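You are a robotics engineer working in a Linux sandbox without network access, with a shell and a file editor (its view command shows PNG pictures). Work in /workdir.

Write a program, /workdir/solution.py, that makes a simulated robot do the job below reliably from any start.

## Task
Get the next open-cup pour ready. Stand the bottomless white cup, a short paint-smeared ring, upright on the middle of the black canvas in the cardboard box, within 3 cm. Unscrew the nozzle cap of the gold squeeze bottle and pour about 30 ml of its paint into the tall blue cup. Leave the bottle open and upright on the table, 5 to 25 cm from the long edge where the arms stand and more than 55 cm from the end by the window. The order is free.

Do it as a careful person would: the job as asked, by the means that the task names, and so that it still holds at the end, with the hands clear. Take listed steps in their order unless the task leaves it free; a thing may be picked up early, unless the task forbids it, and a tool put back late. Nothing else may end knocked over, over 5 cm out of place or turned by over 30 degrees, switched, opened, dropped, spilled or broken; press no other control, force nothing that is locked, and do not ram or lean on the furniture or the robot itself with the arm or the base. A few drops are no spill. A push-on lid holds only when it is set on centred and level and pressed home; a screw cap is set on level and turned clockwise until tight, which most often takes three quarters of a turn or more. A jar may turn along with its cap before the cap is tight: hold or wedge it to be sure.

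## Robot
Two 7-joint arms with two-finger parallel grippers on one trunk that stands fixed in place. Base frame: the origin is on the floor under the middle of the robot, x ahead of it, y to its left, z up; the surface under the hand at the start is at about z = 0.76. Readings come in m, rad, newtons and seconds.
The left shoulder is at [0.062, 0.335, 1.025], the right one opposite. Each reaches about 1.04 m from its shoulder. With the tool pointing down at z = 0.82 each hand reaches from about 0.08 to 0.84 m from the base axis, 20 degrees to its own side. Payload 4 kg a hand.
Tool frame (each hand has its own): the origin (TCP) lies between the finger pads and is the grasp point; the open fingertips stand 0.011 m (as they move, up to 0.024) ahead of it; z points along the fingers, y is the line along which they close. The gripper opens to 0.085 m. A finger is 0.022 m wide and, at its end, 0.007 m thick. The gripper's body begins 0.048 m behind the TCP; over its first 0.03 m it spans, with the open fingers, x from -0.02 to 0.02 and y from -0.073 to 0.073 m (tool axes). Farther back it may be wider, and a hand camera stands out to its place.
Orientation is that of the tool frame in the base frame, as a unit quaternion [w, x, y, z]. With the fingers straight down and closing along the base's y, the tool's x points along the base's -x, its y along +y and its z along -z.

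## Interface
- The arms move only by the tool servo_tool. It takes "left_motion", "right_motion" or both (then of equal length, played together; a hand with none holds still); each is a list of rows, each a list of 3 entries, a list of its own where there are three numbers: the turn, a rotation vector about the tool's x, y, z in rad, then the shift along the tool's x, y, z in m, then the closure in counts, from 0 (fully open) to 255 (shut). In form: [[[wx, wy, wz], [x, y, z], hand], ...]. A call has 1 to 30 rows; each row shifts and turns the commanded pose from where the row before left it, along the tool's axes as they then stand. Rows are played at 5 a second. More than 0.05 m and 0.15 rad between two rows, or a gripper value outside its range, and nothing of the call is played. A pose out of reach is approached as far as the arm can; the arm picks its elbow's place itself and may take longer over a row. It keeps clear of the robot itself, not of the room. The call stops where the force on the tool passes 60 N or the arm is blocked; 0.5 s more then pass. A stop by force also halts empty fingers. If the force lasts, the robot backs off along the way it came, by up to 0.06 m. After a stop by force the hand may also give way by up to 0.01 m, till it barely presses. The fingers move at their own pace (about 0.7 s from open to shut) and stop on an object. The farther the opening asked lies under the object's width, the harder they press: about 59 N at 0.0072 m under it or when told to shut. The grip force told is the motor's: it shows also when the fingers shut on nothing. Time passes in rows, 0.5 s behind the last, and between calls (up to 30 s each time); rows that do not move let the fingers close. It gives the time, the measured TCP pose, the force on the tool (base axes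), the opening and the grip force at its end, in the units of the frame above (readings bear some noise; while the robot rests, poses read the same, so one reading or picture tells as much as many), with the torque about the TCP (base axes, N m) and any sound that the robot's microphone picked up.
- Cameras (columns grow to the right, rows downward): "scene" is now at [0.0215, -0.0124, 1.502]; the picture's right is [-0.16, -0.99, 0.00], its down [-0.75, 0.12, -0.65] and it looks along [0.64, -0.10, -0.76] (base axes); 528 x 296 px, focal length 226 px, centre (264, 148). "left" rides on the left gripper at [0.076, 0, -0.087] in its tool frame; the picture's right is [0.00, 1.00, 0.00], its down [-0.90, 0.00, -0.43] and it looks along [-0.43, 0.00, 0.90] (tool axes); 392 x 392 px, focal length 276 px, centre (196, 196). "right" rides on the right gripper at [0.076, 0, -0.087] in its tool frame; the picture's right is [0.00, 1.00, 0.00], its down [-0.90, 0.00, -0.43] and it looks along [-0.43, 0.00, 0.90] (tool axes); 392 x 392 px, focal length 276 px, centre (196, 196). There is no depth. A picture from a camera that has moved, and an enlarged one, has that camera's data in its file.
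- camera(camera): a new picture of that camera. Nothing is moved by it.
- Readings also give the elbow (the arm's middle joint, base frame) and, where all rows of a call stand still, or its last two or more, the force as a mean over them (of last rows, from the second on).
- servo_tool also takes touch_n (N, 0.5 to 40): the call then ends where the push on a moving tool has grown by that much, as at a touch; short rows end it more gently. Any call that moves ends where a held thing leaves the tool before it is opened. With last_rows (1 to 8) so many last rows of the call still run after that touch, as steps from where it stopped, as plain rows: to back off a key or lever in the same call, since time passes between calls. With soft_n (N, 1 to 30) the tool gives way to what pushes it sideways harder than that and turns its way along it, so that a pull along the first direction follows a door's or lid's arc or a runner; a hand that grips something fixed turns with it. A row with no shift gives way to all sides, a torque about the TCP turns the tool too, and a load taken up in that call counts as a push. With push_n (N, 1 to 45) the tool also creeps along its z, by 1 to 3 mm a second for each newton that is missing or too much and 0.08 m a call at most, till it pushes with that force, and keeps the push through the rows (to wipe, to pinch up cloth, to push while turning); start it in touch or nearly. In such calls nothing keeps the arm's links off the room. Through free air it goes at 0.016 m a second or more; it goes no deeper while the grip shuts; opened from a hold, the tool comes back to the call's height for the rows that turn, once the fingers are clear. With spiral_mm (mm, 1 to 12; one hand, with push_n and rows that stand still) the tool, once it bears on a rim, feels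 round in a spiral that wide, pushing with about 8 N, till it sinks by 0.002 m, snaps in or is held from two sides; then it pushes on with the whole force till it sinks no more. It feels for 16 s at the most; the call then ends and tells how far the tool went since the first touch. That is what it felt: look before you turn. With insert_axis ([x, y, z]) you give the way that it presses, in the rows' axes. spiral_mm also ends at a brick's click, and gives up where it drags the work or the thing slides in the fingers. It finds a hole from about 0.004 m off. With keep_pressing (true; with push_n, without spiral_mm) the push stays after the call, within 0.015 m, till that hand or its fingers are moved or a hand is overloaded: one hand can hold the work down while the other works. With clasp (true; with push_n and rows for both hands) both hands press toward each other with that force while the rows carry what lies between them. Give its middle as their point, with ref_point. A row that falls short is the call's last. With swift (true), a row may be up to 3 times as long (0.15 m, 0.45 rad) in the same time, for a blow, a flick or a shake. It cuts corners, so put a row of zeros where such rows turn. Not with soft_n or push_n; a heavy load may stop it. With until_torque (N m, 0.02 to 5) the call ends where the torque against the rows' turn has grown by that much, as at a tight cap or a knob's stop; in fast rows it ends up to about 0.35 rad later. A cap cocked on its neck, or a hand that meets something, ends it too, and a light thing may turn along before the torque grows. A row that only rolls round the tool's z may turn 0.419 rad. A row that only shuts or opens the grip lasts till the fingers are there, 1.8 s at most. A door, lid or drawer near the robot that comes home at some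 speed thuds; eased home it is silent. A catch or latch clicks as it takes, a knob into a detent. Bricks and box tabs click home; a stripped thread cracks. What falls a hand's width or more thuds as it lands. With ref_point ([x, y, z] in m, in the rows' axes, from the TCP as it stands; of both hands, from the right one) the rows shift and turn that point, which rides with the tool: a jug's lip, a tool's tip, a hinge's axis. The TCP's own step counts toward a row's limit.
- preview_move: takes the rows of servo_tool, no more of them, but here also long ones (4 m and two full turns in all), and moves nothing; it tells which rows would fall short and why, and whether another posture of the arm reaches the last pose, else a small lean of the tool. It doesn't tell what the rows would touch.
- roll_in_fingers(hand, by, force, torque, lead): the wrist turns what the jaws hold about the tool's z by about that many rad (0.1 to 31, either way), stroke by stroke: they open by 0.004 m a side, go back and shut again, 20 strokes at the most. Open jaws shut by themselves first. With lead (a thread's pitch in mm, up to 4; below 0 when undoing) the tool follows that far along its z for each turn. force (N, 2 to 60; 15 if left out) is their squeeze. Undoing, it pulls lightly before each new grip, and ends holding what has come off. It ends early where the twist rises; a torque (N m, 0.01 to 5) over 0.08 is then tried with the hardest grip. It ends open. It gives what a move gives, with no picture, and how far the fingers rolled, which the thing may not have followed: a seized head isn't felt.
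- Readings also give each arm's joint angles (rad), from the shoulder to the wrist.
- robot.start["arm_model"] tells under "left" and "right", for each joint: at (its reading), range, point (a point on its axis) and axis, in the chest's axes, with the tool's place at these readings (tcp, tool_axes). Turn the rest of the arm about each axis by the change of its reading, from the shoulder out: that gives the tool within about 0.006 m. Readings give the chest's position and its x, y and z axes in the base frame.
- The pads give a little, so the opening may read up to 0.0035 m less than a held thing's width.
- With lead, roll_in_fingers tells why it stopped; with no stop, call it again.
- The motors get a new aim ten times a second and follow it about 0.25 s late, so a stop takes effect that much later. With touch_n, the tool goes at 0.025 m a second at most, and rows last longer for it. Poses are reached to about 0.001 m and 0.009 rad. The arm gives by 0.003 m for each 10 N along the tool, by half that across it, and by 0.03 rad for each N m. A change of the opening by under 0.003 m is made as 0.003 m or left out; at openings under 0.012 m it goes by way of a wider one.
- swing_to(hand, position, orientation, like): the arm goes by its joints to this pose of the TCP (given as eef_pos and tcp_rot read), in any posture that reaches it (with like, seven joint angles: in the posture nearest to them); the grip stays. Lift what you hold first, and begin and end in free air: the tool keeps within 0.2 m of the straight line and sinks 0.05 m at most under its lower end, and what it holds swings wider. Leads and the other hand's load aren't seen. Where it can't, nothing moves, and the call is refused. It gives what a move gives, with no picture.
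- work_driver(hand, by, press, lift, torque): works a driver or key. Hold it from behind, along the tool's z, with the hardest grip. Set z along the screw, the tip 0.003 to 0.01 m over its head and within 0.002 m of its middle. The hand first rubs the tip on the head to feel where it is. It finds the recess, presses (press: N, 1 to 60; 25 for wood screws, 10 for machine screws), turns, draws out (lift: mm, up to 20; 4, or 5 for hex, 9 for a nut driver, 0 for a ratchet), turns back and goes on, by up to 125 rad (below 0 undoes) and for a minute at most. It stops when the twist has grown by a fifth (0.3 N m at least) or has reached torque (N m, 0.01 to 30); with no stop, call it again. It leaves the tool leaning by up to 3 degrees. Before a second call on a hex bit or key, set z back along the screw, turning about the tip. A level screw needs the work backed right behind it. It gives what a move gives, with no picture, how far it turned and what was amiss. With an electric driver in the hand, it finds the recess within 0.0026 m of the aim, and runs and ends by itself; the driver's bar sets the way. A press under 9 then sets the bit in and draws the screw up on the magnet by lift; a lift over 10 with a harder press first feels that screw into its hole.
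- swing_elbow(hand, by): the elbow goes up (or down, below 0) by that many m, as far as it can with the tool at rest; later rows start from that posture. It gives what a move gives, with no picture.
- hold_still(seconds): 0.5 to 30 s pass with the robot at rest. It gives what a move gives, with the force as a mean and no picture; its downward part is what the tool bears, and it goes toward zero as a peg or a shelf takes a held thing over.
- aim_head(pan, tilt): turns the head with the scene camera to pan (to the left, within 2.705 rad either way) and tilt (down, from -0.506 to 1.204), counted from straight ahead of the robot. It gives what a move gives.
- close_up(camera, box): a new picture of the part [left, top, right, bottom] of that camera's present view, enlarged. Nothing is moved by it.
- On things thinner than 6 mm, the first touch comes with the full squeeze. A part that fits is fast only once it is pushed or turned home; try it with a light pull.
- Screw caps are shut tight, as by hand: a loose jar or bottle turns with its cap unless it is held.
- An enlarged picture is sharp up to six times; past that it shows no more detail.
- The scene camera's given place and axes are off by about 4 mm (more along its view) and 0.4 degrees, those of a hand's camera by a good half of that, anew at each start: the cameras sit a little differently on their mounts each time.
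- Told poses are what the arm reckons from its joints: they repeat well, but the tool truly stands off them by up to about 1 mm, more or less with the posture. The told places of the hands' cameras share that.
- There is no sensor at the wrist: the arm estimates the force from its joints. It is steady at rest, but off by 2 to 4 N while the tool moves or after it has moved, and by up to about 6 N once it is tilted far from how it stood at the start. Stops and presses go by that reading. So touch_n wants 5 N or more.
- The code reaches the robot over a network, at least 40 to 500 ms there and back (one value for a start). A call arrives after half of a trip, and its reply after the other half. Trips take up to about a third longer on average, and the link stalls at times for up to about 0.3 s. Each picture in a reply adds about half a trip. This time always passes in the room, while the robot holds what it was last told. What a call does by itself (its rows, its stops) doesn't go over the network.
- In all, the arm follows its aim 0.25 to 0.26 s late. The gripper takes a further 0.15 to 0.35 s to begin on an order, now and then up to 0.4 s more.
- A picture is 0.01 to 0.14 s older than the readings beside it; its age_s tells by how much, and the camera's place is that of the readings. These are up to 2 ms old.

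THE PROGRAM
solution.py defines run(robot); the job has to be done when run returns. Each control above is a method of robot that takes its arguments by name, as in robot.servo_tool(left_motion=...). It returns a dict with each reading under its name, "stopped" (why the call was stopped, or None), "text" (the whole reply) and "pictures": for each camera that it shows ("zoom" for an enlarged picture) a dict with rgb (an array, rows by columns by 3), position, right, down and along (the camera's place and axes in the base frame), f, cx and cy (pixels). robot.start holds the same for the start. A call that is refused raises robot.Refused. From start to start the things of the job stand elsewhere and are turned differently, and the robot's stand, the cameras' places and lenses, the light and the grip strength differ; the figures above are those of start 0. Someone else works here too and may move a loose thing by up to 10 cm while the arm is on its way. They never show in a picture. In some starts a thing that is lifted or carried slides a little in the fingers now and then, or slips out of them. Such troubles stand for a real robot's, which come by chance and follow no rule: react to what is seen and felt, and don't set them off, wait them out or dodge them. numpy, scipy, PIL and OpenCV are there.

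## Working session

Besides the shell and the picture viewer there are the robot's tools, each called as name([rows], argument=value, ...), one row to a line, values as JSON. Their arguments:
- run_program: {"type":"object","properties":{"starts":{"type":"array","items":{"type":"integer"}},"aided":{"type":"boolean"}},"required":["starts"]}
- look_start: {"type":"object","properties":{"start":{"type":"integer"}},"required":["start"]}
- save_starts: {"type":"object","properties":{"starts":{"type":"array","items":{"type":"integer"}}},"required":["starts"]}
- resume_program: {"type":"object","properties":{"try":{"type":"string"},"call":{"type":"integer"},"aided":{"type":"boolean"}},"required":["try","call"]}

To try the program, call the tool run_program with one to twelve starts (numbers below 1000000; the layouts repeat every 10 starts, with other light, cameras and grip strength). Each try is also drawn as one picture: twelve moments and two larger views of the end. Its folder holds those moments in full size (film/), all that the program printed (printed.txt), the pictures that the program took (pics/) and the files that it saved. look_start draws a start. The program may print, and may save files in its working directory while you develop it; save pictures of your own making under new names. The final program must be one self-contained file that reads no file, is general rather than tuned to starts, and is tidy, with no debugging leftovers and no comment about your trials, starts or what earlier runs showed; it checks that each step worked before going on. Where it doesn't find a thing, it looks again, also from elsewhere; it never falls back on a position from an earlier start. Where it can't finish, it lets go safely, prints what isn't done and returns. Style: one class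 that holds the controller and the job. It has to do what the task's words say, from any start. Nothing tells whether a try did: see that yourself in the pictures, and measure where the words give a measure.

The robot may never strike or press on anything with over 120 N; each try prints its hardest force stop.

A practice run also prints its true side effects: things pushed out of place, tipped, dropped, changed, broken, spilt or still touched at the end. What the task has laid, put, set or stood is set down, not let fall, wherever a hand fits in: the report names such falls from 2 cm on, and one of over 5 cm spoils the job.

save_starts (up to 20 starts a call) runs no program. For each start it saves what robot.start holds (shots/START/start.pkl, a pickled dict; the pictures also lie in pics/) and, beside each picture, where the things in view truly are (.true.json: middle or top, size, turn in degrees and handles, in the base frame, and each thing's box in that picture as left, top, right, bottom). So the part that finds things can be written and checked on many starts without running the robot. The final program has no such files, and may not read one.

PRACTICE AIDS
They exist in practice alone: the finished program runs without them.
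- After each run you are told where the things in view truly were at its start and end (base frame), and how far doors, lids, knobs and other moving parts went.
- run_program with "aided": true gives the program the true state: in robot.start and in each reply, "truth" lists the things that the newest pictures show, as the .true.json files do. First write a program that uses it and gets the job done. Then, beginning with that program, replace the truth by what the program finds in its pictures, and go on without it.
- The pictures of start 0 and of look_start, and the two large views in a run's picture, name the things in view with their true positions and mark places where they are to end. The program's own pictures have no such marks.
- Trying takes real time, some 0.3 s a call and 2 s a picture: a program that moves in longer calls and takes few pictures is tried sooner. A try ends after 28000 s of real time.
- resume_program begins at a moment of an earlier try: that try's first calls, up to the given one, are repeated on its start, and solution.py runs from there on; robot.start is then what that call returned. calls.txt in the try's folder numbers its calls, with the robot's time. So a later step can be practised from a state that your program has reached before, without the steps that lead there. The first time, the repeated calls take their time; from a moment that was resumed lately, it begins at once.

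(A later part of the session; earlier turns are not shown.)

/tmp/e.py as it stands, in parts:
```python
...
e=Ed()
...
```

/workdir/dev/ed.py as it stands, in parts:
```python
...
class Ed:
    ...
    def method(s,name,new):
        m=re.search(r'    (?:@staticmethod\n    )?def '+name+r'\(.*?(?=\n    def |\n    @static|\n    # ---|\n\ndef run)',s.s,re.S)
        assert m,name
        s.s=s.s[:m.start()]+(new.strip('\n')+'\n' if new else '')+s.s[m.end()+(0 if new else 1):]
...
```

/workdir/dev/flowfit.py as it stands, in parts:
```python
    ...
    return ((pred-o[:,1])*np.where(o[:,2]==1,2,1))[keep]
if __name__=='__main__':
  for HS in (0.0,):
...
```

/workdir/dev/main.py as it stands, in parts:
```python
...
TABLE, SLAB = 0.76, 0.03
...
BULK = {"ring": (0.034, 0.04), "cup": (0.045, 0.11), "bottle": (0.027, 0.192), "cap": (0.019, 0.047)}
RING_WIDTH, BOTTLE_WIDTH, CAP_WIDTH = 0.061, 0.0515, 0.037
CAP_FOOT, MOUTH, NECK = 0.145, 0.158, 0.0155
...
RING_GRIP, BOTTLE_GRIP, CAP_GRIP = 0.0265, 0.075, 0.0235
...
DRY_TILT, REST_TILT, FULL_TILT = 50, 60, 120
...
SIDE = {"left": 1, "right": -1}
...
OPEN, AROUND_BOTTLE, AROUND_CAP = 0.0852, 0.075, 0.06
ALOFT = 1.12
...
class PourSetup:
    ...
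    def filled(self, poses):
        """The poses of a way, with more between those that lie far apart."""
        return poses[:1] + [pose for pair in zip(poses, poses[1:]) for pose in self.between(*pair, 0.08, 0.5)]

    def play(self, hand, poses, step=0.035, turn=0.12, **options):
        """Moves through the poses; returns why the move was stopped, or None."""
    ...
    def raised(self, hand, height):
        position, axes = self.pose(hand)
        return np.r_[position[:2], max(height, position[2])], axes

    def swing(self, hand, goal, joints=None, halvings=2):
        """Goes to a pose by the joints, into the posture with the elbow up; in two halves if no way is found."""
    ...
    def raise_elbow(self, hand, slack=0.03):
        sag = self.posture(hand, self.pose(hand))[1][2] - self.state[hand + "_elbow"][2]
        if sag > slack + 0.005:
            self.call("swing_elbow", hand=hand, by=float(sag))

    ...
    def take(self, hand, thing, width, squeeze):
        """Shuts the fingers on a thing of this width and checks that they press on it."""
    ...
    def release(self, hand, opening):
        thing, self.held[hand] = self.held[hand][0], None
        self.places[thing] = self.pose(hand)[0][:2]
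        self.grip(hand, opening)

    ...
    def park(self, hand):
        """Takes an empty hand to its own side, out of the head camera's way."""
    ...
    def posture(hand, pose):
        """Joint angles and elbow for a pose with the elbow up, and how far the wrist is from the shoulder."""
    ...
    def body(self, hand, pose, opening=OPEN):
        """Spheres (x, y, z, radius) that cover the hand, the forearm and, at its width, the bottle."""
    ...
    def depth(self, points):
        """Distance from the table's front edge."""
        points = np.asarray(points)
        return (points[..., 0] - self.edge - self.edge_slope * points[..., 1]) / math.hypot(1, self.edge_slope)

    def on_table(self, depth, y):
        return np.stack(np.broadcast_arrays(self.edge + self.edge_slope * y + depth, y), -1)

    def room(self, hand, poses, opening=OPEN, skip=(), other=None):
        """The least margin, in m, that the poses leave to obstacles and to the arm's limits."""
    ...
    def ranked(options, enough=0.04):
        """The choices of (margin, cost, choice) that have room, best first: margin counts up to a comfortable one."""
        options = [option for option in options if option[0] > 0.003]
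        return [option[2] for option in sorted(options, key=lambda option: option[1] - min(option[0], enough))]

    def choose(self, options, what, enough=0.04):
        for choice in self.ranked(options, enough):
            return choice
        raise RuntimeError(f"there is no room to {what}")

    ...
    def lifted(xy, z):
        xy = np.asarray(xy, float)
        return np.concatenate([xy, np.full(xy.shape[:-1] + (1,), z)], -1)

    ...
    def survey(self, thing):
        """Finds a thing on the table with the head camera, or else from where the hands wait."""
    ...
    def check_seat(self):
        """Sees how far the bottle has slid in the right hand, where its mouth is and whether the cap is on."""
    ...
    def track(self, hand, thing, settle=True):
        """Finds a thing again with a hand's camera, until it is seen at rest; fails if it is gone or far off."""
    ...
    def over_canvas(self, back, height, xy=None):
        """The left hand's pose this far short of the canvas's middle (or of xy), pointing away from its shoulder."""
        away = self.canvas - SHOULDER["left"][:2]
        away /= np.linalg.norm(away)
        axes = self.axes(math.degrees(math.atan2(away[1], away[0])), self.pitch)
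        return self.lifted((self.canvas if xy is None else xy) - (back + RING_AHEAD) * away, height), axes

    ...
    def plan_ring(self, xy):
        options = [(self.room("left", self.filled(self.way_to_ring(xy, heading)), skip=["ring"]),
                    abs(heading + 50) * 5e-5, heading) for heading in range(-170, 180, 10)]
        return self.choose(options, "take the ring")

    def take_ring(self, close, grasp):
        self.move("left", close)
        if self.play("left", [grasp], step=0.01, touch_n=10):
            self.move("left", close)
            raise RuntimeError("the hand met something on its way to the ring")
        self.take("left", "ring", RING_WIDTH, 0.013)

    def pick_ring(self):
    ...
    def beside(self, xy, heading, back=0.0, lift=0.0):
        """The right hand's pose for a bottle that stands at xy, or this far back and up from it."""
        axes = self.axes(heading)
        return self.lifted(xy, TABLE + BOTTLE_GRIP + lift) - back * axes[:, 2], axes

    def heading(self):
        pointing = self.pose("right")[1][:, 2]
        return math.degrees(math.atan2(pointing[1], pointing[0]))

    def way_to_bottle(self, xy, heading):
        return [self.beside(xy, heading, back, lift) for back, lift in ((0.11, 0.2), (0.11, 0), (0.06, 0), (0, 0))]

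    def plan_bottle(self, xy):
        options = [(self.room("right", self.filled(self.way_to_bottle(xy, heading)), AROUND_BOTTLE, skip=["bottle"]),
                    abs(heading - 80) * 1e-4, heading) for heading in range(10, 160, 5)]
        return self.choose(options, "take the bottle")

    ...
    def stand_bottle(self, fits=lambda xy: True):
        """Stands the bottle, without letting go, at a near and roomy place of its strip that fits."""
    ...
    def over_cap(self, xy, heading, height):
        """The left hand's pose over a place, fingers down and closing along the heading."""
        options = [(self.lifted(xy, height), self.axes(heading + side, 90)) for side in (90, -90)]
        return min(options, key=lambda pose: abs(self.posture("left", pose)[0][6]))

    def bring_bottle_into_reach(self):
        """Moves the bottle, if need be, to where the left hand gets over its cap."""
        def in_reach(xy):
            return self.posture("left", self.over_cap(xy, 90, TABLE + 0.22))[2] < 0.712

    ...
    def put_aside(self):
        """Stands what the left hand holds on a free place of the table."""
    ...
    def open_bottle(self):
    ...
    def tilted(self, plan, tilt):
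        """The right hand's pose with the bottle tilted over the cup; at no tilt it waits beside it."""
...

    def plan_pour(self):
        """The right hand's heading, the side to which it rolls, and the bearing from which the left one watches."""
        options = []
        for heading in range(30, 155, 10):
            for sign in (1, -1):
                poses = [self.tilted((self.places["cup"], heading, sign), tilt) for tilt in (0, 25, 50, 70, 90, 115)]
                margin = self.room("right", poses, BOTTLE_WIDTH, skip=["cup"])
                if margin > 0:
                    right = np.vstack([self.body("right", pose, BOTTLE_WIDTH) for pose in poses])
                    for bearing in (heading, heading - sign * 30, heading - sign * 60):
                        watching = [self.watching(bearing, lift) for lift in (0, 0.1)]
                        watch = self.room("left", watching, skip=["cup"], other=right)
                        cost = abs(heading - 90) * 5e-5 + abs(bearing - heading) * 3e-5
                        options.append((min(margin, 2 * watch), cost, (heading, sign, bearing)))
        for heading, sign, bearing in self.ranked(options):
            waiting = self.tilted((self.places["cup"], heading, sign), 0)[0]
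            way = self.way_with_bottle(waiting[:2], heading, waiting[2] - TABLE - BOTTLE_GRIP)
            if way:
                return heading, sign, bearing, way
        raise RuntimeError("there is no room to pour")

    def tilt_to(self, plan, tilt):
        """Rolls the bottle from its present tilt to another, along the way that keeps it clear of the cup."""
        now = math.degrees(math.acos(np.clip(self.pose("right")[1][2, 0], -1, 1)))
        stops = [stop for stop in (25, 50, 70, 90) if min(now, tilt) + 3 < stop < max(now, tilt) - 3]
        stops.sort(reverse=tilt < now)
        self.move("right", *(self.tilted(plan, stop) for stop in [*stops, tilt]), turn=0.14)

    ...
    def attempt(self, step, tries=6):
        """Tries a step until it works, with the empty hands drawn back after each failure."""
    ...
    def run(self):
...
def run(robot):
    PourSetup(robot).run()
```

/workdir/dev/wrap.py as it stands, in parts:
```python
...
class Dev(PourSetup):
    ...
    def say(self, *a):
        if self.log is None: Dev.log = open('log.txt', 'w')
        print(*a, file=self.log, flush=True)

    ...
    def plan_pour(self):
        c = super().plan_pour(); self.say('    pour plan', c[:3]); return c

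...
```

```bash
cd /workdir/dev; cat > t15.py <<'P'
# offline planning over random layouts
import sys,time
from main import *
np.set_printoptions(precision=3,suppress=True,linewidth=200)
class R: start=None
class J(PourSetup):
    def pose(s,h): return s.at[h]
    def glance(s,*a): pass
    def carry_bottle(s,way): s.at['right']=way[-1]; s.way=way; s.carries+=1
    def set_down(s,h,g,sl=0): s.at[h]=g
    def regrip(s): pass
    def move(s,h,*p,**k): s.at[h]=p[-1]
    def grip(s,*a): pass
def layout(rng,move):
    j=J(R); j.edge=rng.choice([.23,.28,.33]); dy=rng.choice([0,-.05,-.1]); j.edge_slope=0; j.wall=0.3; j.edge_span=(-0.9,0.52+dy)
    j.canvas=np.array([j.edge+0.638,0.047+dy]); j.mouth=np.array([0.083,0,0]); j.pitch=42; j.carries=0
    while j.posture('left',j.over_canvas(-0.005,0.894))[2]>0.722: j.pitch-=1
    while 1:
        P={'ring':(rng.uniform(.04,.24),rng.uniform(0,j.edge_span[1]-.05)),'cup':(rng.uniform(.035,.23),rng.uniform(-.2,.35)),'bottle':(rng.uniform(.05,.24),rng.uniform(-.52,.05))}
        P={k:np.array([j.edge+v[0],v[1]]) for k,v in P.items()}
        if min(np.linalg.norm(P[a]-P[b]) for a in P for b in P if a<b)>0.11: break
    j.places=P
    if move:
        thing=rng.choice(list(P))
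        while 1:
            a=rng.uniform(0,6.28); xy=P[thing]+rng.uniform(0.05,0.1)*np.array([np.cos(a),np.sin(a)]); r=BULK[thing][0]
            if r<j.depth(xy)<0.3-r-0.01 and xy[1]<j.edge_span[1]-r and all(np.linalg.norm(xy-v)>r+BULK[k][0]+0.01 for k,v in P.items() if k!=thing):
                P[thing]=xy; break
    return j
if __name__=='__main__':
  for n in range(int(sys.argv[1]),int(sys.argv[2])):
    j=layout(np.random.default_rng(n),n%2); P=dict(j.places); j.at={}; bad=[]
    try: j.plan_ring(P['ring'])
    except RuntimeError as e: bad.append(str(e))
    j.places.pop('ring')
    try:
        xy=j.places['bottle']; h=j.plan_bottle(xy); j.places.pop('bottle'); j.at['right']=j.beside(xy,h)
        j.bring_bottle_into_reach()
        xy,h=j.at['right'][0][:2],j.heading()
        right=j.body('right',j.at['right'],BOTTLE_WIDTH)
        m=j.room('left',[j.over_cap(xy,h,TABLE+z) for z in (CAP_FOOT+CAP_GRIP,.22)],AROUND_CAP)
        if m<0.003: bad.append('cap margin %.3f'%m)
        j.at['left']=j.over_cap(xy,h,TABLE+.215); j.held['left']=('cap',0.037); j.put_aside()
        h,sg,b,way=j.plan_pour(); j.carry_bottle(way)
        j.stand_bottle()
    except RuntimeError as e: bad.append(str(e))
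    print(n,'FAIL' if bad else 'ok',bad,j.edge,round(j.edge_span[1],2),{k:(round(float(j.depth(v)),3),round(float(v[1]),3)) for k,v in P.items()},flush=True)
P
(timeout 560 python t15.py 0 200 > /tmp/a.txt & timeout 560 python t15.py 200 400 > /tmp/b.txt; wait); cat /tmp/a.txt /tmp/b.txt | wc -l; grep -h FAIL /tmp/a.txt /tmp/b.txt
```

```text
400
9 FAIL ['there is no room to take the ring'] 0.28 0.42 {'ring': (0.207, 0.097), 'cup': (0.12, 0.067), 'bottle': (0.062, -0.517)}
13 FAIL ['cap margin -0.006'] 0.33 0.42 {'ring': (0.211, 0.3), 'cup': (0.086, -0.158), 'bottle': (0.209, -0.082)}
19 FAIL ['cap margin -0.002'] 0.28 0.47 {'ring': (0.189, 0.204), 'cup': (0.047, -0.029), 'bottle': (0.186, -0.075)}
20 FAIL ['there is no room to take the ring'] 0.33 0.52 {'ring': (0.237, 0.326), 'cup': (0.122, 0.152), 'bottle': (0.101, -0.348)}
21 FAIL ['there is no room to take the bottle'] 0.23 0.42 {'ring': (0.161, 0.263), 'cup': (0.052, 0.147), 'bottle': (0.247, -0.22)}
28 FAIL ['there is no room to take the bottle'] 0.28 0.42 {'ring': (0.217, 0.283), 'cup': (0.041, -0.172), 'bottle': (0.113, -0.021)}
53 FAIL ['there is no room to take the ring'] 0.33 0.52 {'ring': (0.246, 0.418), 'cup': (0.185, -0.039), 'bottle': (0.107, -0.178)}
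55 FAIL ['cap margin -0.005'] 0.33 0.42 {'ring': (0.172, 0.149), 'cup': (0.08, 0.071), 'bottle': (0.193, -0.119)}
60 FAIL ['there is no room to take the ring', 'there is no room to pour'] 0.23 0.52 {'ring': (0.238, 0.185), 'cup': (0.097, 0.173), 'bottle': (0.054, -0.196)}
68 FAIL ['cap margin -0.006'] 0.28 0.47 {'ring': (0.145, 0.257), 'cup': (0.07, -0.11), 'bottle': (0.192, 0.019)}
79 FAIL ['there is no room to take the ring'] 0.23 0.42 {'ring': (0.229, 0.278), 'cup': (0.13, 0.142), 'bottle': (0.226, -0.487)}
89 FAIL ['cap margin -0.006'] 0.33 0.47 {'ring': (0.177, 0.364), 'cup': (0.039, 0.097), 'bottle': (0.221, -0.076)}
95 FAIL ['there is no room to take the ring'] 0.28 0.47 {'ring': (0.223, 0.095), 'cup': (0.109, 0.026), 'bottle': (0.159, -0.496)}
104 FAIL ['cap margin -0.005'] 0.33 0.42 {'ring': (0.178, 0.08), 'cup': (0.059, 0.006), 'bottle': (0.193, -0.101)}
118 FAIL ['there is no room to take the ring'] 0.28 0.42 {'ring': (0.228, 0.103), 'cup': (0.077, 0.092), 'bottle': (0.057, -0.137)}
119 FAIL ['there is no room to take the ring'] 0.28 0.42 {'ring': (0.249, 0.374), 'cup': (0.063, 0.216), 'bottle': (0.055, -0.199)}
123 FAIL ['there is no room to take the bottle'] 0.23 0.42 {'ring': (0.051, 0.082), 'cup': (0.111, -0.189), 'bottle': (0.204, 0.006)}
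125 FAIL ['cap margin -0.006'] 0.28 0.42 {'ring': (0.139, 0.144), 'cup': (0.046, -0.094), 'bottle': (0.198, -0.072)}
128 FAIL ['there is no room to take the bottle'] 0.33 0.47 {'ring': (0.134, 0.182), 'cup': (0.114, -0.156), 'bottle': (0.161, 0.005)}
129 FAIL ['there is no room to take the bottle'] 0.28 0.47 {'ring': (0.087, 0.377), 'cup': (0.209, 0.227), 'bottle': (0.256, -0.033)}
130 FAIL ['cap margin -0.005'] 0.33 0.47 {'ring': (0.141, 0.3), 'cup': (0.035, 0.029), 'bottle': (0.194, -0.122)}
131 FAIL ['there is no room to take the bottle'] 0.28 0.47 {'ring': (0.16, 0.224), 'cup': (0.064, -0.155), 'bottle': (0.175, -0.082)}
135 FAIL ['there is no room to take the bottle'] 0.28 0.47 {'ring': (0.096, 0.378), 'cup': (0.173, -0.097), 'bottle': (0.085, -0.002)}
138 FAIL ['cap margin -0.006'] 0.28 0.47 {'ring': (0.108, 0.235), 'cup': (0.075, -0.035), 'bottle': (0.205, -0.09)}
147 FAIL ['there is no room to take the ring'] 0.23 0.42 {'ring': (0.152, 0.086), 'cup': (0.051, 0.119), 'bottle': (0.074, -0.517)}
148 FAIL ['there is no room to take the bottle'] 0.23 0.47 {'ring': (0.084, 0.257), 'cup': (0.161, 0.136), 'bottle': (0.24, 0.047)}
149 FAIL ['there is no room to take the ring'] 0.23 0.52 {'ring': (0.239, 0.326), 'cup': (0.125, 0.269), 'bottle': (0.124, 0.061)}
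150 FAIL ['cap margin -0.004'] 0.28 0.52 {'ring': (0.226, 0.369), 'cup': (0.1, 0.177), 'bottle': (0.189, -0.05)}
158 FAIL ['cap margin -0.005'] 0.28 0.42 {'ring': (0.052, 0.28), 'cup': (0.049, -0.084), 'bottle': (0.192, -0.068)}
165 FAIL ['there is no room to take the bottle'] 0.28 0.47 {'ring': (0.179, 0.415), 'cup': (0.222, 0.148), 'bottle': (0.24, -0.13)}
174 FAIL ['there is no room to take the bottle'] 0.28 0.42 {'ring': (0.206, 0.341), 'cup': (0.115, -0.138), 'bottle': (0.153, 0.032)}
183 FAIL ['cap margin -0.004'] 0.33 0.42 {'ring': (0.221, 0.255), 'cup': (0.11, 0.192), 'bottle': (0.192, -0.03)}
190 FAIL ['cap margin -0.006'] 0.23 0.47 {'ring': (0.057, 0.416), 'cup': (0.162, 0.124), 'bottle': (0.219, -0.17)}
208 FAIL ['cap margin -0.006'] 0.33 0.42 {'ring': (0.176, 0.077), 'cup': (0.142, 0.31), 'bottle': (0.2, -0.036)}
209 FAIL ['cap margin -0.005'] 0.33 0.52 {'ring': (0.209, 0.366), 'cup': (0.037, -0.124), 'bottle': (0.191, -0.088)}
212 FAIL ['there is no room to take the bottle'] 0.23 0.47 {'ring': (0.099, 0.203), 'cup': (0.188, -0.105), 'bottle': (0.077, 0.047)}
213 FAIL ['there is no room to take the bottle'] 0.23 0.47 {'ring': (0.181, 0.17), 'cup': (0.112, 0.018), 'bottle': (0.204, 0.015)}
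217 FAIL ['there is no room to take the bottle'] 0.33 0.42 {'ring': (0.185, 0.27), 'cup': (0.163, -0.012), 'bottle': (0.247, -0.217)}
235 FAIL ['cap margin 0.001'] 0.33 0.47 {'ring': (0.131, 0.293), 'cup': (0.138, -0.042), 'bottle': (0.228, -0.207)}
247 FAIL ['cap margin 0.001'] 0.23 0.42 {'ring': (0.188, 0.222), 'cup': (0.147, 0.035), 'bottle': (0.182, -0.225)}
249 FAIL ['there is no room to take the ring'] 0.33 0.42 {'ring': (0.237, 0.347), 'cup': (0.082, 0.355), 'bottle': (0.223, -0.512)}
251 FAIL ['there is no room to take the ring'] 0.23 0.47 {'ring': (0.218, 0.092), 'cup': (0.104, 0.036), 'bottle': (0.098, -0.41)}
256 FAIL ['there is no room to take the ring'] 0.28 0.42 {'ring': (0.238, 0.368), 'cup': (0.126, -0.118), 'bottle': (0.116, -0.394)}
267 FAIL ['cap margin 0.000'] 0.28 0.47 {'ring': (0.117, 0.344), 'cup': (0.039, 0.094), 'bottle': (0.183, -0.151)}
277 FAIL ['cap margin -0.006'] 0.23 0.47 {'ring': (0.14, 0.23), 'cup': (0.065, -0.211), 'bottle': (0.195, -0.275)}
278 FAIL ['there is no room to take the ring'] 0.28 0.42 {'ring': (0.231, 0.335), 'cup': (0.192, -0.047), 'bottle': (0.185, -0.209)}
297 FAIL ['there is no room to take the bottle'] 0.23 0.52 {'ring': (0.171, 0.092), 'cup': (0.094, -0.122), 'bottle': (0.056, -0.009)}
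300 FAIL ['there is no room to take the ring'] 0.23 0.42 {'ring': (0.225, 0.133), 'cup': (0.116, 0.085), 'bottle': (0.07, -0.517)}
305 FAIL ['there is no room to take the ring', 'there is no room to take the bottle'] 0.23 0.42 {'ring': (0.251, 0.215), 'cup': (0.142, -0.158), 'bottle': (0.167, 0.012)}
306 FAIL ['cap margin -0.006'] 0.33 0.52 {'ring': (0.1, 0.07), 'cup': (0.203, 0.333), 'bottle': (0.211, 0.039)}
310 FAIL ['there is no room to take the ring'] 0.23 0.47 {'ring': (0.231, 0.282), 'cup': (0.168, -0.06), 'bottle': (0.097, -0.269)}
311 FAIL ['there is no room to take the bottle'] 0.28 0.52 {'ring': (0.153, 0.302), 'cup': (0.193, -0.076), 'bottle': (0.201, 0.044)}
320 FAIL ['there is no room to pour'] 0.23 0.42 {'ring': (0.077, 0.355), 'cup': (0.185, -0.1), 'bottle': (0.062, -0.085)}
328 FAIL ['cap margin -0.006'] 0.23 0.42 {'ring': (0.043, 0.293), 'cup': (0.17, 0.168), 'bottle': (0.223, 0.05)}
330 FAIL ['there is no room to take the ring'] 0.28 0.42 {'ring': (0.225, 0.305), 'cup': (0.089, 0.27), 'bottle': (0.089, -0.419)}
332 FAIL ['there is no room to take the bottle'] 0.28 0.52 {'ring': (0.193, 0.138), 'cup': (0.163, -0.049), 'bottle': (0.108, 0.049)}
333 FAIL ['cap margin -0.004'] 0.23 0.42 {'ring': (0.206, 0.205), 'cup': (0.192, 0.334), 'bottle': (0.19, -0.12)}
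337 FAIL ['cap margin -0.006'] 0.23 0.52 {'ring': (0.098, 0.365), 'cup': (0.214, 0.142), 'bottle': (0.223, 0.011)}
356 FAIL ['cap margin -0.006'] 0.23 0.52 {'ring': (0.12, 0.294), 'cup': (0.088, 0.023), 'bottle': (0.2, -0.109)}
369 FAIL ['cap margin 0.001'] 0.33 0.42 {'ring': (0.129, 0.01), 'cup': (0.058, -0.162), 'bottle': (0.12, -0.424)}
375 FAIL ['there is no room to take the ring'] 0.23 0.42 {'ring': (0.223, 0.186), 'cup': (0.081, 0.175), 'bottle': (0.176, -0.32)}
378 FAIL ['cap margin -0.006'] 0.28 0.47 {'ring': (0.066, 0.061), 'cup': (0.036, -0.08), 'bottle': (0.208, 0.026)}
384 FAIL ['there is no room to take the ring'] 0.23 0.47 {'ring': (0.233, 0.268), 'cup': (0.199, 0.111), 'bottle': (0.101, -0.508)}
386 FAIL ['there is no room to take the ring'] 0.28 0.52 {'ring': (0.24, 0.03), 'cup': (0.124, 0.075), 'bottle': (0.067, -0.202)}
388 FAIL ['cap margin -0.006'] 0.28 0.52 {'ring': (0.211, 0.372), 'cup': (0.075, 0.107), 'bottle': (0.23, -0.106)}
390 FAIL ['there is no room to take the bottle'] 0.28 0.47 {'ring': (0.225, 0.308), 'cup': (0.132, -0.095), 'bottle': (0.177, 0.014)}
395 FAIL ['cap margin -0.002'] 0.28 0.52 {'ring': (0.169, 0.419), 'cup': (0.083, 0.329), 'bottle': (0.186, 0.037)}
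```

```bash
cd /workdir/dev; cat > t16.py <<'P'
# offline planning: the ten layouts with one thing moved
import sys,t15,t5
from t15 import *
def layout(rng,i,thing):
    j=t5.job(i); j.__class__=J; j.carries=0; P=j.places
    while 1:
        a=rng.uniform(0,6.28); xy=P[thing]+rng.uniform(0.05,0.1)*np.array([np.cos(a),np.sin(a)]); r=BULK[thing][0]
        if r*0.7<j.depth(xy)<0.3-r-0.01 and xy[1]<j.edge_span[1]-r and all(np.linalg.norm(xy-v)>r+BULK[k][0]+0.01 for k,v in P.items() if k!=thing):
            P[thing]=xy; return j
for n in range(int(sys.argv[1]),int(sys.argv[2])):
    thing=['ring','cup','bottle'][n//10%3]
    j=layout(np.random.default_rng(n),n%10,thing); P=dict(j.places); j.at={}; bad=[]
    try: j.plan_ring(P['ring'])
    except RuntimeError as e: bad.append(str(e))
    j.places.pop('ring')
    try:
      if thing!='ring':
        xy=j.places['bottle']; h=j.plan_bottle(xy); j.places.pop('bottle'); j.at['right']=j.beside(xy,h)
        j.bring_bottle_into_reach()
        xy,h=j.at['right'][0][:2],j.heading()
        j.at['left']=j.over_cap(xy,h,TABLE+.215); j.held['left']=('cap',0.037); j.put_aside()
        h,sg,b,way=j.plan_pour(); j.carry_bottle(way)
        j.stand_bottle()
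    except RuntimeError as e: bad.append(str(e))
    print(n,thing,'FAIL' if bad else 'ok',bad,j.edge,{k:(round(float(j.depth(v)),3),round(float(v[1]),3)) for k,v in P.items()},flush=True)
P
(timeout 560 python t16.py 0 300 > /tmp/a.txt & timeout 560 python t16.py 300 600 > /tmp/b.txt; wait); cat /tmp/a.txt /tmp/b.txt | wc -l; grep -h FAIL /tmp/a.txt /tmp/b.txt | sort -k2,2 | cut -c1-150; grep -h MOVED ../runs/0{1[5-9],20}*/log.txt | awk '{print $2,$3,$4}' | sort | uniq -c
```

```text
600
112 bottle FAIL ['there is no room to take the bottle'] 0.28 {'ring': (0.187, 0.422), 'cup': (0.042, 0.12), 'bottle': (0.247, -0.039)}
238 bottle FAIL ['there is no room to pour'] 0.23 {'ring': (0.176, 0.308), 'cup': (0.085, -0.016), 'bottle': (0.047, -0.168)}
26 bottle FAIL ['there is no room to pour'] 0.23 {'ring': (0.219, 0.114), 'cup': (0.031, 0.194), 'bottle': (0.049, -0.163)}
417 bottle FAIL ['there is no room to take the bottle'] 0.28 {'ring': (0.031, 0.228), 'cup': (0.05, 0.336), 'bottle': (0.248, -0.064)}
475 bottle FAIL ['there is no room to take the bottle'] 0.23 {'ring': (0.058, 0.269), 'cup': (0.129, -0.11), 'bottle': (0.261, -0.463)}
226 cup FAIL ['there is no room to take the ring'] 0.23 {'ring': (0.219, 0.114), 'cup': (0.118, 0.166), 'bottle': (0.111, -0.166)}
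374 cup FAIL ['there is no room to take the ring'] 0.33 {'ring': (0.224, 0.163), 'cup': (0.107, 0.041), 'bottle': (0.074, -0.318)}
434 cup FAIL ['there is no room to take the ring'] 0.33 {'ring': (0.224, 0.163), 'cup': (0.059, 0.07), 'bottle': (0.074, -0.318)}
44 cup FAIL ['there is no room to take the ring'] 0.33 {'ring': (0.224, 0.163), 'cup': (0.095, 0.031), 'bottle': (0.074, -0.318)}
524 cup FAIL ['there is no room to take the ring'] 0.33 {'ring': (0.224, 0.163), 'cup': (0.111, 0.032), 'bottle': (0.074, -0.318)}
188 ring FAIL ['there is no room to take the ring'] 0.23 {'ring': (0.247, 0.357), 'cup': (0.085, -0.016), 'bottle': (0.126, -0.217)}
218 ring FAIL ['there is no room to take the ring'] 0.23 {'ring': (0.255, 0.298), 'cup': (0.085, -0.016), 'bottle': (0.126, -0.217)}
332 ring FAIL ['there is no room to take the ring'] 0.28 {'ring': (0.247, 0.421), 'cup': (0.042, 0.12), 'bottle': (0.178, -0.101)}
36 ring FAIL ['there is no room to take the ring'] 0.23 {'ring': (0.249, 0.177), 'cup': (0.031, 0.194), 'bottle': (0.111, -0.166)}
392 ring FAIL ['there is no room to take the ring'] 0.28 {'ring': (0.238, 0.391), 'cup': (0.042, 0.12), 'bottle': (0.178, -0.101)}
452 ring FAIL ['there is no room to take the ring'] 0.28 {'ring': (0.237, 0.409), 'cup': (0.042, 0.12), 'bottle': (0.178, -0.101)}
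512 ring FAIL ['there is no room to take the ring'] 0.28 {'ring': (0.247, 0.436), 'cup': (0.042, 0.12), 'bottle': (0.178, -0.101)}
64 ring FAIL ['there is no room to take the ring'] 0.33 {'ring': (0.254, 0.205), 'cup': (0.05, -0.013), 'bottle': (0.074, -0.318)}
98 ring FAIL ['there is no room to take the ring'] 0.23 {'ring': (0.234, 0.336), 'cup': (0.085, -0.016), 'bottle': (0.126, -0.217)}
     48 blue rinsing cup
     29 bottomless plastic cup
   1259 gold paint bottle
```

```bash
cd /workdir/runs; for f in 0{17,19,20}*/log.txt; do if awk '/seat \[/{gsub(/[\[\]]/," "); if ($4>0.012) x=1} END{exit !x}' $f; then echo == $f; grep -n -m1 -B14 -A1 -E 'seat \[ *[0-9.]+ +[01]\. +0\.0(1[3-9]|[2-4])' $f | cut -c1-250 | sed -e 's/q \[[^]]*\]//' ; fi; done | head -120
```

```text
== 017_start75/log.txt
67-47 84.3 open_bottle>hold_bottle>grip servo_tool right [0.4199, -0.48, 1.15]  el 1.35 F [1.2, 1.1, 5.1] op 0.0753 0.1   
68-48 86.1 open_bottle>hold_bottle>move servo_tool right [0.3662, -0.5925, 1.035]  el 1.2348 F [0.2, -0.8, 4.5] op 0.0753 0.1   
69-49 87.9 open_bottle>hold_bottle>move servo_tool right [0.3672, -0.5915, 0.8351]  el 1.086 F [1.1, 0.6, 2.6] op 0.0753 0.0   
70-50 87.9 track>look>picture camera {'camera': 'right'}
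71-    spot bottle [ 0.4187 -0.4924] [0.76] err [5.7368 0.6305] true [ 0.413 -0.493  0.839]
72-51 89.3 open_bottle>hold_bottle>move servo_tool right [0.3938, -0.5461, 0.8352]  el 1.1 F [2.7, -1.1, 5.6] op 0.0753 0.0   
73-52 89.3 track>look>picture camera {'camera': 'right'}
74-    spot bottle [ 0.4175 -0.4943] [0.74] err [ 4.4931 -1.3385] true [ 0.413 -0.493  0.839]
75-53 91.5 hold_bottle>take_bottle>move servo_tool right [0.4175, -0.495, 0.8349]  el 1.1081 F [1.0, 0.9, 3.3] op 0.0753 0.1   
76-      MOVED gold paint bottle [0.413, -0.493, 0.839] -> [0.418, -0.495, 0.839] tilt 0
77-      MOVED gold paint bottle nozzle cap [0.413, -0.493, 0.928] -> [0.418, -0.495, 0.929] tilt 0
78-54 93.4 take_bottle>take>grip servo_tool right [0.4175, -0.4952, 0.8351]  el 1.1081 F [0.7, 0.8, 3.4] op 0.0499 52.7   
79-55 94.2 take_bottle>take>grip servo_tool right [0.4174, -0.4952, 0.8351]  el 1.1081 F [0.6, 0.8, 3.3] op 0.0499 52.9   
80-56 94.2 check_seat>look>picture camera {'camera': 'right'}
81:    seat [ 0.1565  1.      0.023  -0.009   0.1121] True
82-57 94.2 glance>look>picture camera {'camera': 'scene'}
== 019_start94/log.txt
73-51 107.9 hold_bottle>take_bottle>move servo_tool right [0.4044, -0.3191, 0.8353]  el 1.128 F [1.1, -1.8, -3.2] op 0.0753 0.1   
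74-52 109.3 take_bottle>take>grip servo_tool right [0.4045, -0.3193, 0.8355]  el 1.128 F [0.7, -1.9, -2.7] op 0.0516 49.4   
75-53 110.2 take_bottle>take>grip servo_tool right [0.4045, -0.3193, 0.8355]  el 1.128 F [0.8, -2.0, -2.6] op 0.0516 48.6   
76-54 110.2 check_seat>look>picture camera {'camera': 'right'}
77-    seat [ 0.2242  1.     -0.003  -0.      0.1417] True
78-55 110.2 glance>look>picture camera {'camera': 'scene'}
79-    spot cup [ 0.3812 -0.0152] [0.95] err [ 1.1681 -2.1723] true [ 0.38  -0.013  0.815]
80-56 113.5 stand_bottle>carry_bottle>move servo_tool right [0.4047, -0.3195, 0.8641]  el 1.157 F [2.1, -1.3, -5.2] op 0.0513 32.5   
81-57 114.4 stand_bottle>carry_bottle>move servo_tool right [0.4046, -0.3191, 0.8649]  el 1.157 F [2.7, -1.3, -5.9] op 0.0513 47.4   
82-      MOVED gold paint bottle [0.405, -0.318, 0.841] -> [0.449, -0.199, 0.841] tilt 1
83-      MOVED gold paint bottle nozzle cap [0.404, -0.318, 0.93] -> [0.448, -0.199, 0.93] tilt 1
84-58 116.3 stand_bottle>carry_bottle>move servo_tool right [0.4483, -0.2001, 0.8654]  el 1.1249 F [0.0, -0.3, -4.7] op 0.0513 48.3   
85-59 118.0 stand_bottle>carry_bottle>raise_elbow swing_elbow right [0.4482, -0.2001, 0.8655]  el 1.1719 F [1.4, -2.3, -3.3] op 0.0513 47.5   
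86-60 118.0 check_seat>look>picture camera {'camera': 'right'}
87:    seat [ 0.2084  1.      0.027  -0.012   0.1144] True
88-61 120.2 bring_bottle_into_reach>stand_bottle>set_down servo_tool right [0.4483, -0.2002, 0.8637]  el 1.1691 F [0.7, -1.3, -3.2] op 0.0513 47.9  stopped in row 3 (right hand): the force on the tool chan
```

```bash
cd /workdir/runs; grep -B12 -A3 TROUBLE 017_start77/log.txt | cut -c1-270 | sed -e 's/q \[[^]]*\]//' | head -40; cat ../dev/ed.py; cat ../dev/lg.sh ../dev/fl.sh
```

```text
59 134.4 open_bottle>unscrew>grip servo_tool left [0.5043, 0.0006, 0.9291]  el 1.3541 F [1.7, 0.4, 1.5] op 0.0363 20.0   
60 135.2 open_bottle>unscrew>grip servo_tool left [0.5043, 0.0006, 0.9291]  el 1.3541 F [1.6, 0.4, 1.9] op 0.0363 20.0   
      MOVED gold paint bottle nozzle cap [0.505, 0.001, 0.929] -> [0.503, 0.0, 0.937] tilt 0
61 162.3 open_bottle>unscrew roll_in_fingers left [0.5025, -0.0004, 0.9375]  el 1.3371 F [1.9, 0.9, -0.5] op 0.0363 74.4  it has come off its thread and is still held an, tilt: [0.0, 0.918]|fingers rolled: -6.283|strokes: 3|s
      MOVED gold paint bottle nozzle cap [0.503, 0.0, 0.937] -> [0.503, 0.0, 0.975] tilt 0
62 163.7 open_bottle>unscrew>move servo_tool left [0.5024, -0.0002, 0.9756]  el 1.3461 F [1.6, 0.9, 0.0] op 0.0363 75.3   
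63 163.7 glance>look>picture camera {'camera': 'scene'}
    spot cup [0.3286 0.3396] [0.74] err [-1.3915  3.6455] true [0.33  0.336 0.815]
    choose put the cap down [(np.float64(0.062), np.float64(0.005))] [0.3326 0.     0.7835] of 28
      MOVED gold paint bottle nozzle cap [0.503, 0.0, 0.975] -> [0.328, 0.024, 0.797] tilt 67
64 165.8 open_bottle>put_aside>move servo_tool left [0.3327, -0.0002, 0.9748]  el 1.358 F [3.0, 1.7, 1.1] op 0.0 28.1  stopped in row 5 (left hand): the held thing left the tool; the commanded pose is now the measured one 
      SOUND heard: thud
TROUBLE the cap slipped out of the fingers
      MOVED gold paint bottle nozzle cap [0.328, 0.024, 0.797] -> [0.319, 0.042, 0.781] tilt 125
65 165.8 look>picture camera {'camera': 'scene'}
      MOVED gold paint bottle nozzle cap [0.319, 0.042, 0.781] -> [0.31, 0.058, 0.775] tilt 111
import re
class Ed:
    def __init__(s,f='/workdir/dev/main.py'): s.f=f; s.s=open(f).read()
    def rep(s,old,new):
        assert s.s.count(old)==1,(s.s.count(old),old)
        s.s=s.s.replace(old,new)
    def method(s,name,new):
        m=re.search(r'    (?:@staticmethod\n    )?def '+name+r'\(.*?(?=\n    def |\n    @static|\n    # ---|\n\ndef run)',s.s,re.S)
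        assert m,name
        s.s=s.s[:m.start()]+(new.strip('\n')+'\n' if new else '')+s.s[m.end()+(0 if new else 1):]
    def save(s): open(s.f,'w').write(s.s)
#!/bin/bash
grep -v "camera {\|close_up {" /workdir/runs/$1/log.txt | sed -e 's/np.float64//g; s/servo_tool//; s/  */ /g; s/the force on the tool changed by as much as you asked.*/TOUCH/' | cut -c1-${4:-215} | sed -n "${2:-1},${3:-400}p"
#!/bin/bash
grep "flow\|settled\|empty\|pour plan\|TROUBLE\|stream>tilt_to\|meter>tilt_to" /workdir/runs/$1/log.txt | sed -e 's/np.float[0-9]*//g; s/array//g; s/  */ /g' | awk '/tilt_to/{t=$2; next} {print t, $0}' | tr -d '()[],' | cut -c1-120
```

```bash
cd /workdir/dev; cp main.py main_v7.py; cp ../solution.py solution_v7_ok.py; ./e <<'E'
e.rep('''RING_WIDTH, BOTTLE_WIDTH, CAP_WIDTH = 0.061, 0.0515, 0.037
CAP_FOOT, MOUTH, NECK = 0.145, 0.158, 0.0155

# Height of the TCP over a thing's foot when it is gripped; the ring's axis lies ahead of the TCP.
RING_GRIP, BOTTLE_GRIP, CAP_GRIP = 0.0265, 0.075, 0.0235
RING_AHEAD = 0.005
''','''RING_WIDTH, BOTTLE_WIDTH, CAP_WIDTH = 0.061, 0.0515, 0.037
CAP_FOOT, MOUTH, NECK = 0.145, 0.158, 0.0155

# Height of the TCP over a thing's foot when it is gripped, and the opening with which the fingers come to it.
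RING_GRIP, BOTTLE_GRIP, CAP_GRIP = 0.0265, 0.075, 0.0235
OPEN, AROUND_BOTTLE, AROUND_CAP = 0.0852, 0.075, 0.06
FROM_ABOVE = {"ring": (RING_GRIP, RING_WIDTH, OPEN), "cap": (CAP_GRIP, CAP_WIDTH, AROUND_CAP),
              "bottle": (CAP_FOOT + CAP_GRIP, CAP_WIDTH, AROUND_CAP)}
AHEAD = 0.0067  # slanting fingers meet a thing's axis this far beyond the TCP
MOST_SLIDE = 0.012
''')
e.rep('''OPEN, AROUND_BOTTLE, AROUND_CAP = 0.0852, 0.075, 0.06
ALOFT''','''ALOFT''')
e.rep('''BULK = {"ring": (0.034, 0.04), "cup": (0.045, 0.11), "bottle": (0.027, 0.192), "cap": (0.019, 0.047)}''',
'''BULK = {"ring": (0.034, 0.04), "cup": (0.045, 0.11), "bottle": (0.027, 0.192), "cap": (0.019, 0.047),
        "stray thing": (0.04, 0.05)}''')
e.rep('''        self.move(hand, self.raised(hand, position[2] + height + 0.02), step=0.01)
''','''        self.places["stray thing"] = position[:2]
        self.move(hand, self.raised(hand, position[2] + height + 0.02), step=0.01)
''')
e.rep('''        if hand == "right" or (axes[2, 2] > -0.95 and abs(rolls[1]) > math.pi / 2):''',
'''        if axes[2, 2] > -0.87 and (hand == "right" or abs(rolls[1]) > math.pi / 2):''')
e.rep('''    # -------------------------------------------------------------- the ring
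''','''    # ------------------------------------------------------ taking from above

    def way_down(self, thing, xy, axes):
        """A hand's poses down to a thing: aloft, far, close, gripping, and aloft again."""
        grasp = self.lifted(xy - AHEAD * axes[:2, 2], TABLE + FROM_ABOVE[thing][0])
        far, close = grasp - 0.12 * axes[:, 2], grasp - 0.07 * axes[:, 2]
        positions = self.lifted(far[:2], 1.1), far, close, grasp, self.lifted(grasp[:2], ALOFT)
        return [(position, axes) for position in positions]

    def room_down(self, hand, thing, xy, axes):
        return self.room(hand, self.filled(self.way_down(thing, xy, axes)), FROM_ABOVE[thing][2], skip=[thing])

    def reach_for(self, hand, thing, close, grasp):
        self.move(hand, close)
        if self.play(hand, [grasp], step=0.01, touch_n=10):
            self.move(hand, close)
            raise RuntimeError(f"the hand met something on its way to the {thing}")
        self.take(hand, thing, FROM_ABOVE[thing][1], 0.013)

    def pick(self, hand, thing, axes):
        """Goes down to a thing, finding it twice more on the way, and lifts it."""
        aloft, far = self.way_down(thing, self.places[thing], axes)[:2]
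        self.swing(hand, aloft)
        self.grip(hand, FROM_ABOVE[thing][2])
        self.move(hand, far)
        self.move(hand, self.way_down(thing, self.track(hand, thing, settle=False), axes)[2])
        _, _, close, grasp, aloft = self.way_down(thing, self.track(hand, thing), axes)
        self.reach_for(hand, thing, close, grasp)
        self.move(hand, self.raised(hand, grasp[0][2] + 0.064), step=0.012)
        self.move(hand, aloft)

    def put_aside(self, hand="left", fits=lambda xy: True):
        """Stands what a hand holds from above on a near and free place of the table that fits."""
        if not self.held[hand]:
            return
        thing = self.held[hand][0]
        grip, _, opening = FROM_ABOVE[thing]
        if thing != "cap":
            self.lift_clear(hand)
        position, axes = self.pose(hand)
        self.glance("cup")
        idle = "right" if hand == "left" else "left"
        other = self.body(idle, self.pose(idle), BOTTLE_WIDTH)
        options = []
        for xy in self.stands():
            poses = [(self.lifted(xy, z), axes) for z in (TABLE + grip, TABLE + grip + 0.075, position[2])]
            gaps = [np.linalg.norm(xy - place) - BULK[name][0] - BULK[thing][0] for name, place in self.places.items()]
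            cost = 0.03 * np.linalg.norm(xy - position[:2]) + 0.06 * abs(self.depth(xy) - 0.15)
            options.append((min(self.room(hand, poses, opening, other=other), *gaps), cost, poses))
        for down, _, over in self.ranked(options, 0.06):
            if fits(down[0][:2]):
                self.move(hand, over)
                self.set_down(hand, down)
                self.release(hand, opening)
                self.move(hand, over)
                return
        raise RuntimeError(f"there is no room to put the {thing} down")

    def fetch(self, hand, thing, fits):
        """Takes a thing that is hemmed in from straight above, and stands it at a place that fits."""
        xy, options = self.places[thing], []
        for heading in range(0, 360, 15):
            for pitch in (95, 103, 111):
                axes = self.axes(heading, pitch)
                twist = abs(self.posture(hand, self.way_down(thing, xy, axes)[3])[0][6])
                options.append((self.room_down(hand, thing, xy, axes), 0.003 * twist + 1e-4 * pitch, axes))
        ways = self.ranked(options, 0.025)
        if not ways or (thing == "bottle" and not self.capped):
            raise RuntimeError(f"there is no room to take the {thing}")
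        try:
            self.pick(hand, thing, ways[0])
            self.put_aside(hand, fits)
        finally:
            self.let_go([hand])

    def approach(self, hand, thing, headings):
        """Finds a thing and the best of the headings that have room at its place; fetches it out if there is none."""
        for _ in range(2):
            xy = self.survey(thing)
            self.glance(*({"cup", "bottle"} - {thing}))
            for heading in headings(xy):
                return xy, heading
            self.fetch(hand, thing, headings)
        raise RuntimeError(f"the {thing} still has no room")

    # -------------------------------------------------------------- the ring
''')
e.method('put_aside_dummy','') if False else None
e.rep('''        return self.lifted((self.canvas if xy is None else xy) - (back + RING_AHEAD) * away, height), axes''',
'''        return self.lifted((self.canvas if xy is None else xy) - back * away - AHEAD * axes[:2, 2], height), axes''')
e.method('way_to_ring','')
e.method('take_ring','')
e.method('pick_ring','')
e.method('plan_ring','''
    def ring_headings(self, xy):
        return self.ranked((self.room_down("left", "ring", xy, self.axes(heading, self.pitch)),
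                            abs(heading + 50) * 5e-5, heading) for heading in range(-170, 180, 10))
''')
e.rep('''            self.pick_ring()
''','''            _, heading = self.approach("left", "ring", self.ring_headings)
            self.pick("left", "ring", self.axes(heading, self.pitch))
''')
e.rep('''            self.take_ring(self.over_canvas''','''            self.reach_for("left", "ring", self.over_canvas''')
e.method('plan_bottle','''
    def bottle_headings(self, xy):
        ways = ((heading, self.filled(self.way_to_bottle(xy, heading))) for heading in range(10, 160, 5))
        return self.ranked((self.room("right", way, AROUND_BOTTLE, skip=["bottle"]), abs(heading - 80) * 1e-4, heading)
                           for heading, way in ways)
''')
e.rep('''        xy = self.survey("bottle")
        self.glance("cup")
        heading = self.plan_bottle(xy)
''','''        xy, heading = self.approach("right", "bottle", self.bottle_headings)
''')
e.method('choose','')
# the old put_aside is the second one
i=e.s.index('    def put_aside(self):'); j=e.s.index('    def open_bottle(self):'); e.s=e.s[:i]+e.s[j:]
e.rep('''    def room(self, hand''','''    def stands(self):
        """Places on the table where a thing may be stood: along the front edge, well away from both ends."""
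        ys = np.arange(max(self.edge_span[0] + 0.6, -0.5), self.edge_span[1] - 0.1, 0.03)
        return [self.on_table(depth, y) for depth in (0.09, 0.12, 0.15, 0.18, 0.21) for y in ys]

    def room(self, hand''')
e.rep('''        ys = np.arange(max(self.edge_span[0] + 0.6, -0.5), self.edge_span[1] - 0.1, 0.03)
        options = []
        for xy in filter(fits, (self.on_table(depth, y) for depth in (0.09, 0.12, 0.15, 0.18, 0.21) for y in ys)):
''','''        options = []
        for xy in filter(fits, self.stands()):
''')
e.rep('''            if abs(self.slide) > 0.012:
                self.stand_bottle()''','''            if abs(self.slide) > MOST_SLIDE:
                self.stand_bottle()''')
e.rep('''abs(self.slide) > 0.012:
                raise''','''abs(self.slide) > MOST_SLIDE:
                raise''')
e.method('carry_bottle','''
    def bottle_stands(self):
        return self.pose("right")[0][2] < TABLE + BOTTLE_GRIP + 0.005

    def lift_bottle(self):
        """Lifts the bottle off the table; if it is seen to slide in the fingers, stands it back for a new grip."""
        for _ in range(3):
            standing = self.pose("right")
            self.move("right", self.raised("right", TABLE + BOTTLE_GRIP + 0.03), step=0.01)
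            self.check_seat()
            if abs(self.slide) < MOST_SLIDE:
                return
            print("The bottle slid in the fingers and is gripped anew.")
            self.set_down("right", standing, max(self.slide, 0.0) + 0.012)
            self.regrip()
        raise RuntimeError("the bottle keeps sliding in the fingers")

    def carry_bottle(self, way):
        if self.bottle_stands():
            self.lift_bottle()
        self.move("right", way[0], step=0.02)
        self.move("right", *way[1:], step=0.025)
        self.raise_elbow("right")
        self.check_seat()
''')
e.rep('''        standing = position[2] < TABLE + BOTTLE_GRIP + 0.005
        if not (standing and in_reach(position[:2]) and self.depth(position) < self.wall - 0.07):
''','''        if not (self.bottle_stands() and in_reach(position[:2]) and self.depth(position) < self.wall - 0.07):
''')
e.rep('''                return heading, sign, bearing, way
        raise RuntimeError("there is no room to pour")
''','''                return heading, sign, bearing, way
        return None
''')
e.rep('''        heading, sign, bearing, way = self.plan_pour()
''','''        choice = self.plan_pour()
        if choice is None:
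            self.stand_bottle(lambda xy: np.linalg.norm(xy - self.pose("right")[0][:2]) > 0.05)
            self.regrip()
            raise RuntimeError("there was no way to pour from where the bottle stood")
        heading, sign, bearing, way = choice
''')
e.rep('''            self.move("right", self.tilted(plan, 0))
            self.tilt_to(plan, DRY_TILT)
            self.check_seat()
            if self.capped or abs(self.slide) > MOST_SLIDE:
                raise RuntimeError("the bottle has slid in the fingers, or its mouth is not seen")
''','''            for tilt in (0, DRY_TILT):
                self.tilt_to(plan, tilt)
                self.check_seat()
                if self.capped or abs(self.slide) > MOST_SLIDE:
                    raise RuntimeError("the bottle has slid in the fingers, or its mouth is not seen")
''')
e.rep('''    def let_go(self):
        """Feels down with whatever a hand still holds until it stands, and opens that hand."""
        for hand in SIDE:''','''    def let_go(self, hands=SIDE):
        """Feels down with whatever a hand still holds until it stands, opens that hand and draws it clear."""
        for hand in hands:''')
E
python - <<'P'
import re
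s=open('/workdir/dev/wrap.py').read()
a=s.index('    def choose('); b=s.index('    def plan_pour')
s=s[:a]+'''    def approach(self, hand, thing, h):
        c = super().approach(hand, thing, h); self.say('    approach', thing, c); return c

    def pick(self, hand, thing, axes):
        self.say('    pick', hand, thing, 'z', axes[:, 2], 'x', axes[:, 0], 'room', self.room_down(hand, thing, self.places[thing], axes)); super().pick(hand, thing, axes)

    def shove(self, hand, thing, depth, dy=0):
        xy = self.survey(thing); to = self.on_table(depth, xy[1] + dy)
        opts = [(min(self.room_down(hand, thing, p, self.axes(h, pt)) for p in (xy, to)), 0.003 * abs(self.posture(hand, self.way_down(thing, xy, self.axes(h, pt))[3])[0][6]), self.axes(h, pt)) for h in range(0, 360, 15) for pt in (95, 103, 111)]
        axes = self.ranked(opts, 0.02)[0]
        self.pick(hand, thing, axes)
        way = self.way_down(thing, to, axes)
        self.move(hand, way[4]); self.set_down(hand, way[3]); self.release(hand, FROM_ABOVE[thing][2]); self.move(hand, way[2], step=0.015); self.park(hand)

'''+s[b:]
s=s.replace("self.say('    pour plan', c[:3])","self.say('    pour plan', c and c[:3])")
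s=s.replace("        d.run()\n","""        if MODE == 'wall':
            d.attempt(d.get_ready); d.survey('ring')
            rng = np.random.default_rng(int(1e4 * abs(d.places['cup'][0])))
            for hand, thing in (('left', 'ring'), ('right', 'bottle')):
                def shove(): d.shove(hand, thing, rng.uniform(0.243, 0.258))
                d.attempt(shove, 2)
            d.places.pop('ring', None); d.say('SHOVED'); print('shoved')
        d.run()
""")
open('/workdir/dev/wrap.py','w').write(s)
P
sed -i 's/try: j.plan_ring(P\[.ring.\])/try: j.approach("left","ring",j.ring_headings)/; s/xy=j.places\[.bottle.\]; h=j.plan_bottle(xy);/xy,h=j.approach("right","bottle",j.bottle_headings);/; s/h,sg,b,way=j.plan_pour(); j.carry_bottle(way)/j.do_pour()/' t15.py t16.py
python - <<'P'
s=open('/workdir/dev/t15.py').read()
s=s.replace("def layout(","""    def survey(s,t): return s.places[t]
    def lift_clear(s,h): pass
    def let_go(s,h): pass
    def pick(s,h,t,axes):
        s.at[h]=s.way_down(t,s.places.pop(t),axes)[4]; s.held[h]=(t,0); s.notes.append('fetch '+t)
    def do_pour(s):
        for k in range(3):
            c=s.plan_pour()
            if c: return s.carry_bottle(c[3])
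            s.notes.append('restand'); s.stand_bottle(lambda xy: np.linalg.norm(xy - s.pose("right")[0][:2]) > 0.05)
        raise RuntimeError('no pour')
PARK={'left':(np.array([0.38, 0.46, 1.15]), J.axes(-70, 35)),'right':(np.array([0.42, -0.48, 1.15]), J.axes(70))}
def layout(""",1)
s=s.replace("j.at={};","j.at=dict(PARK); j.notes=[];").replace("j.places.pop('ring')\n","j.places.pop('ring',0); j.at=dict(PARK); j.held['left']=None\n").replace("'ok',bad,","'ok',bad,j.notes,").replace("if m<0.003:","if m<-0.0065:")
open('/workdir/dev/t15.py','w').write(s)
s=open('/workdir/dev/t16.py').read()
s=s.replace("j.at={};","j.at=dict(PARK); j.notes=[];").replace("j.places.pop('ring')\n","j.places.pop('ring',0); j.at=dict(PARK); j.held['left']=None\n").replace("'ok',bad,","'ok',bad,j.notes,")
open('/workdir/dev/t16.py','w').write(s)
P
./final.sh; cp solution_v7_ok.py ../solution.py
(timeout 500 python t15.py 0 200 > /tmp/a.txt & timeout 500 python t15.py 200 400 > /tmp/b.txt; wait); cat /tmp/a.txt /tmp/b.txt | wc -l; grep -h "FAIL\|restand" /tmp/a.txt /tmp/b.txt; grep -hc fetch /tmp/a.txt /tmp/b.txt
```

```text
unread attrs set()
1129 lines
400
9 FAIL ['there is no room to take the ring'] [] 0.28 0.42 {'ring': (0.207, 0.097), 'cup': (0.12, 0.067), 'bottle': (0.062, -0.517)}
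60 FAIL ['there is no room to take the ring'] ['restand'] 0.23 0.52 {'ring': (0.238, 0.185), 'cup': (0.097, 0.173), 'bottle': (0.054, -0.196)}
320 ok [] ['restand'] 0.23 0.42 {'ring': (0.077, 0.355), 'cup': (0.185, -0.1), 'bottle': (0.062, -0.085)}
18
18
```

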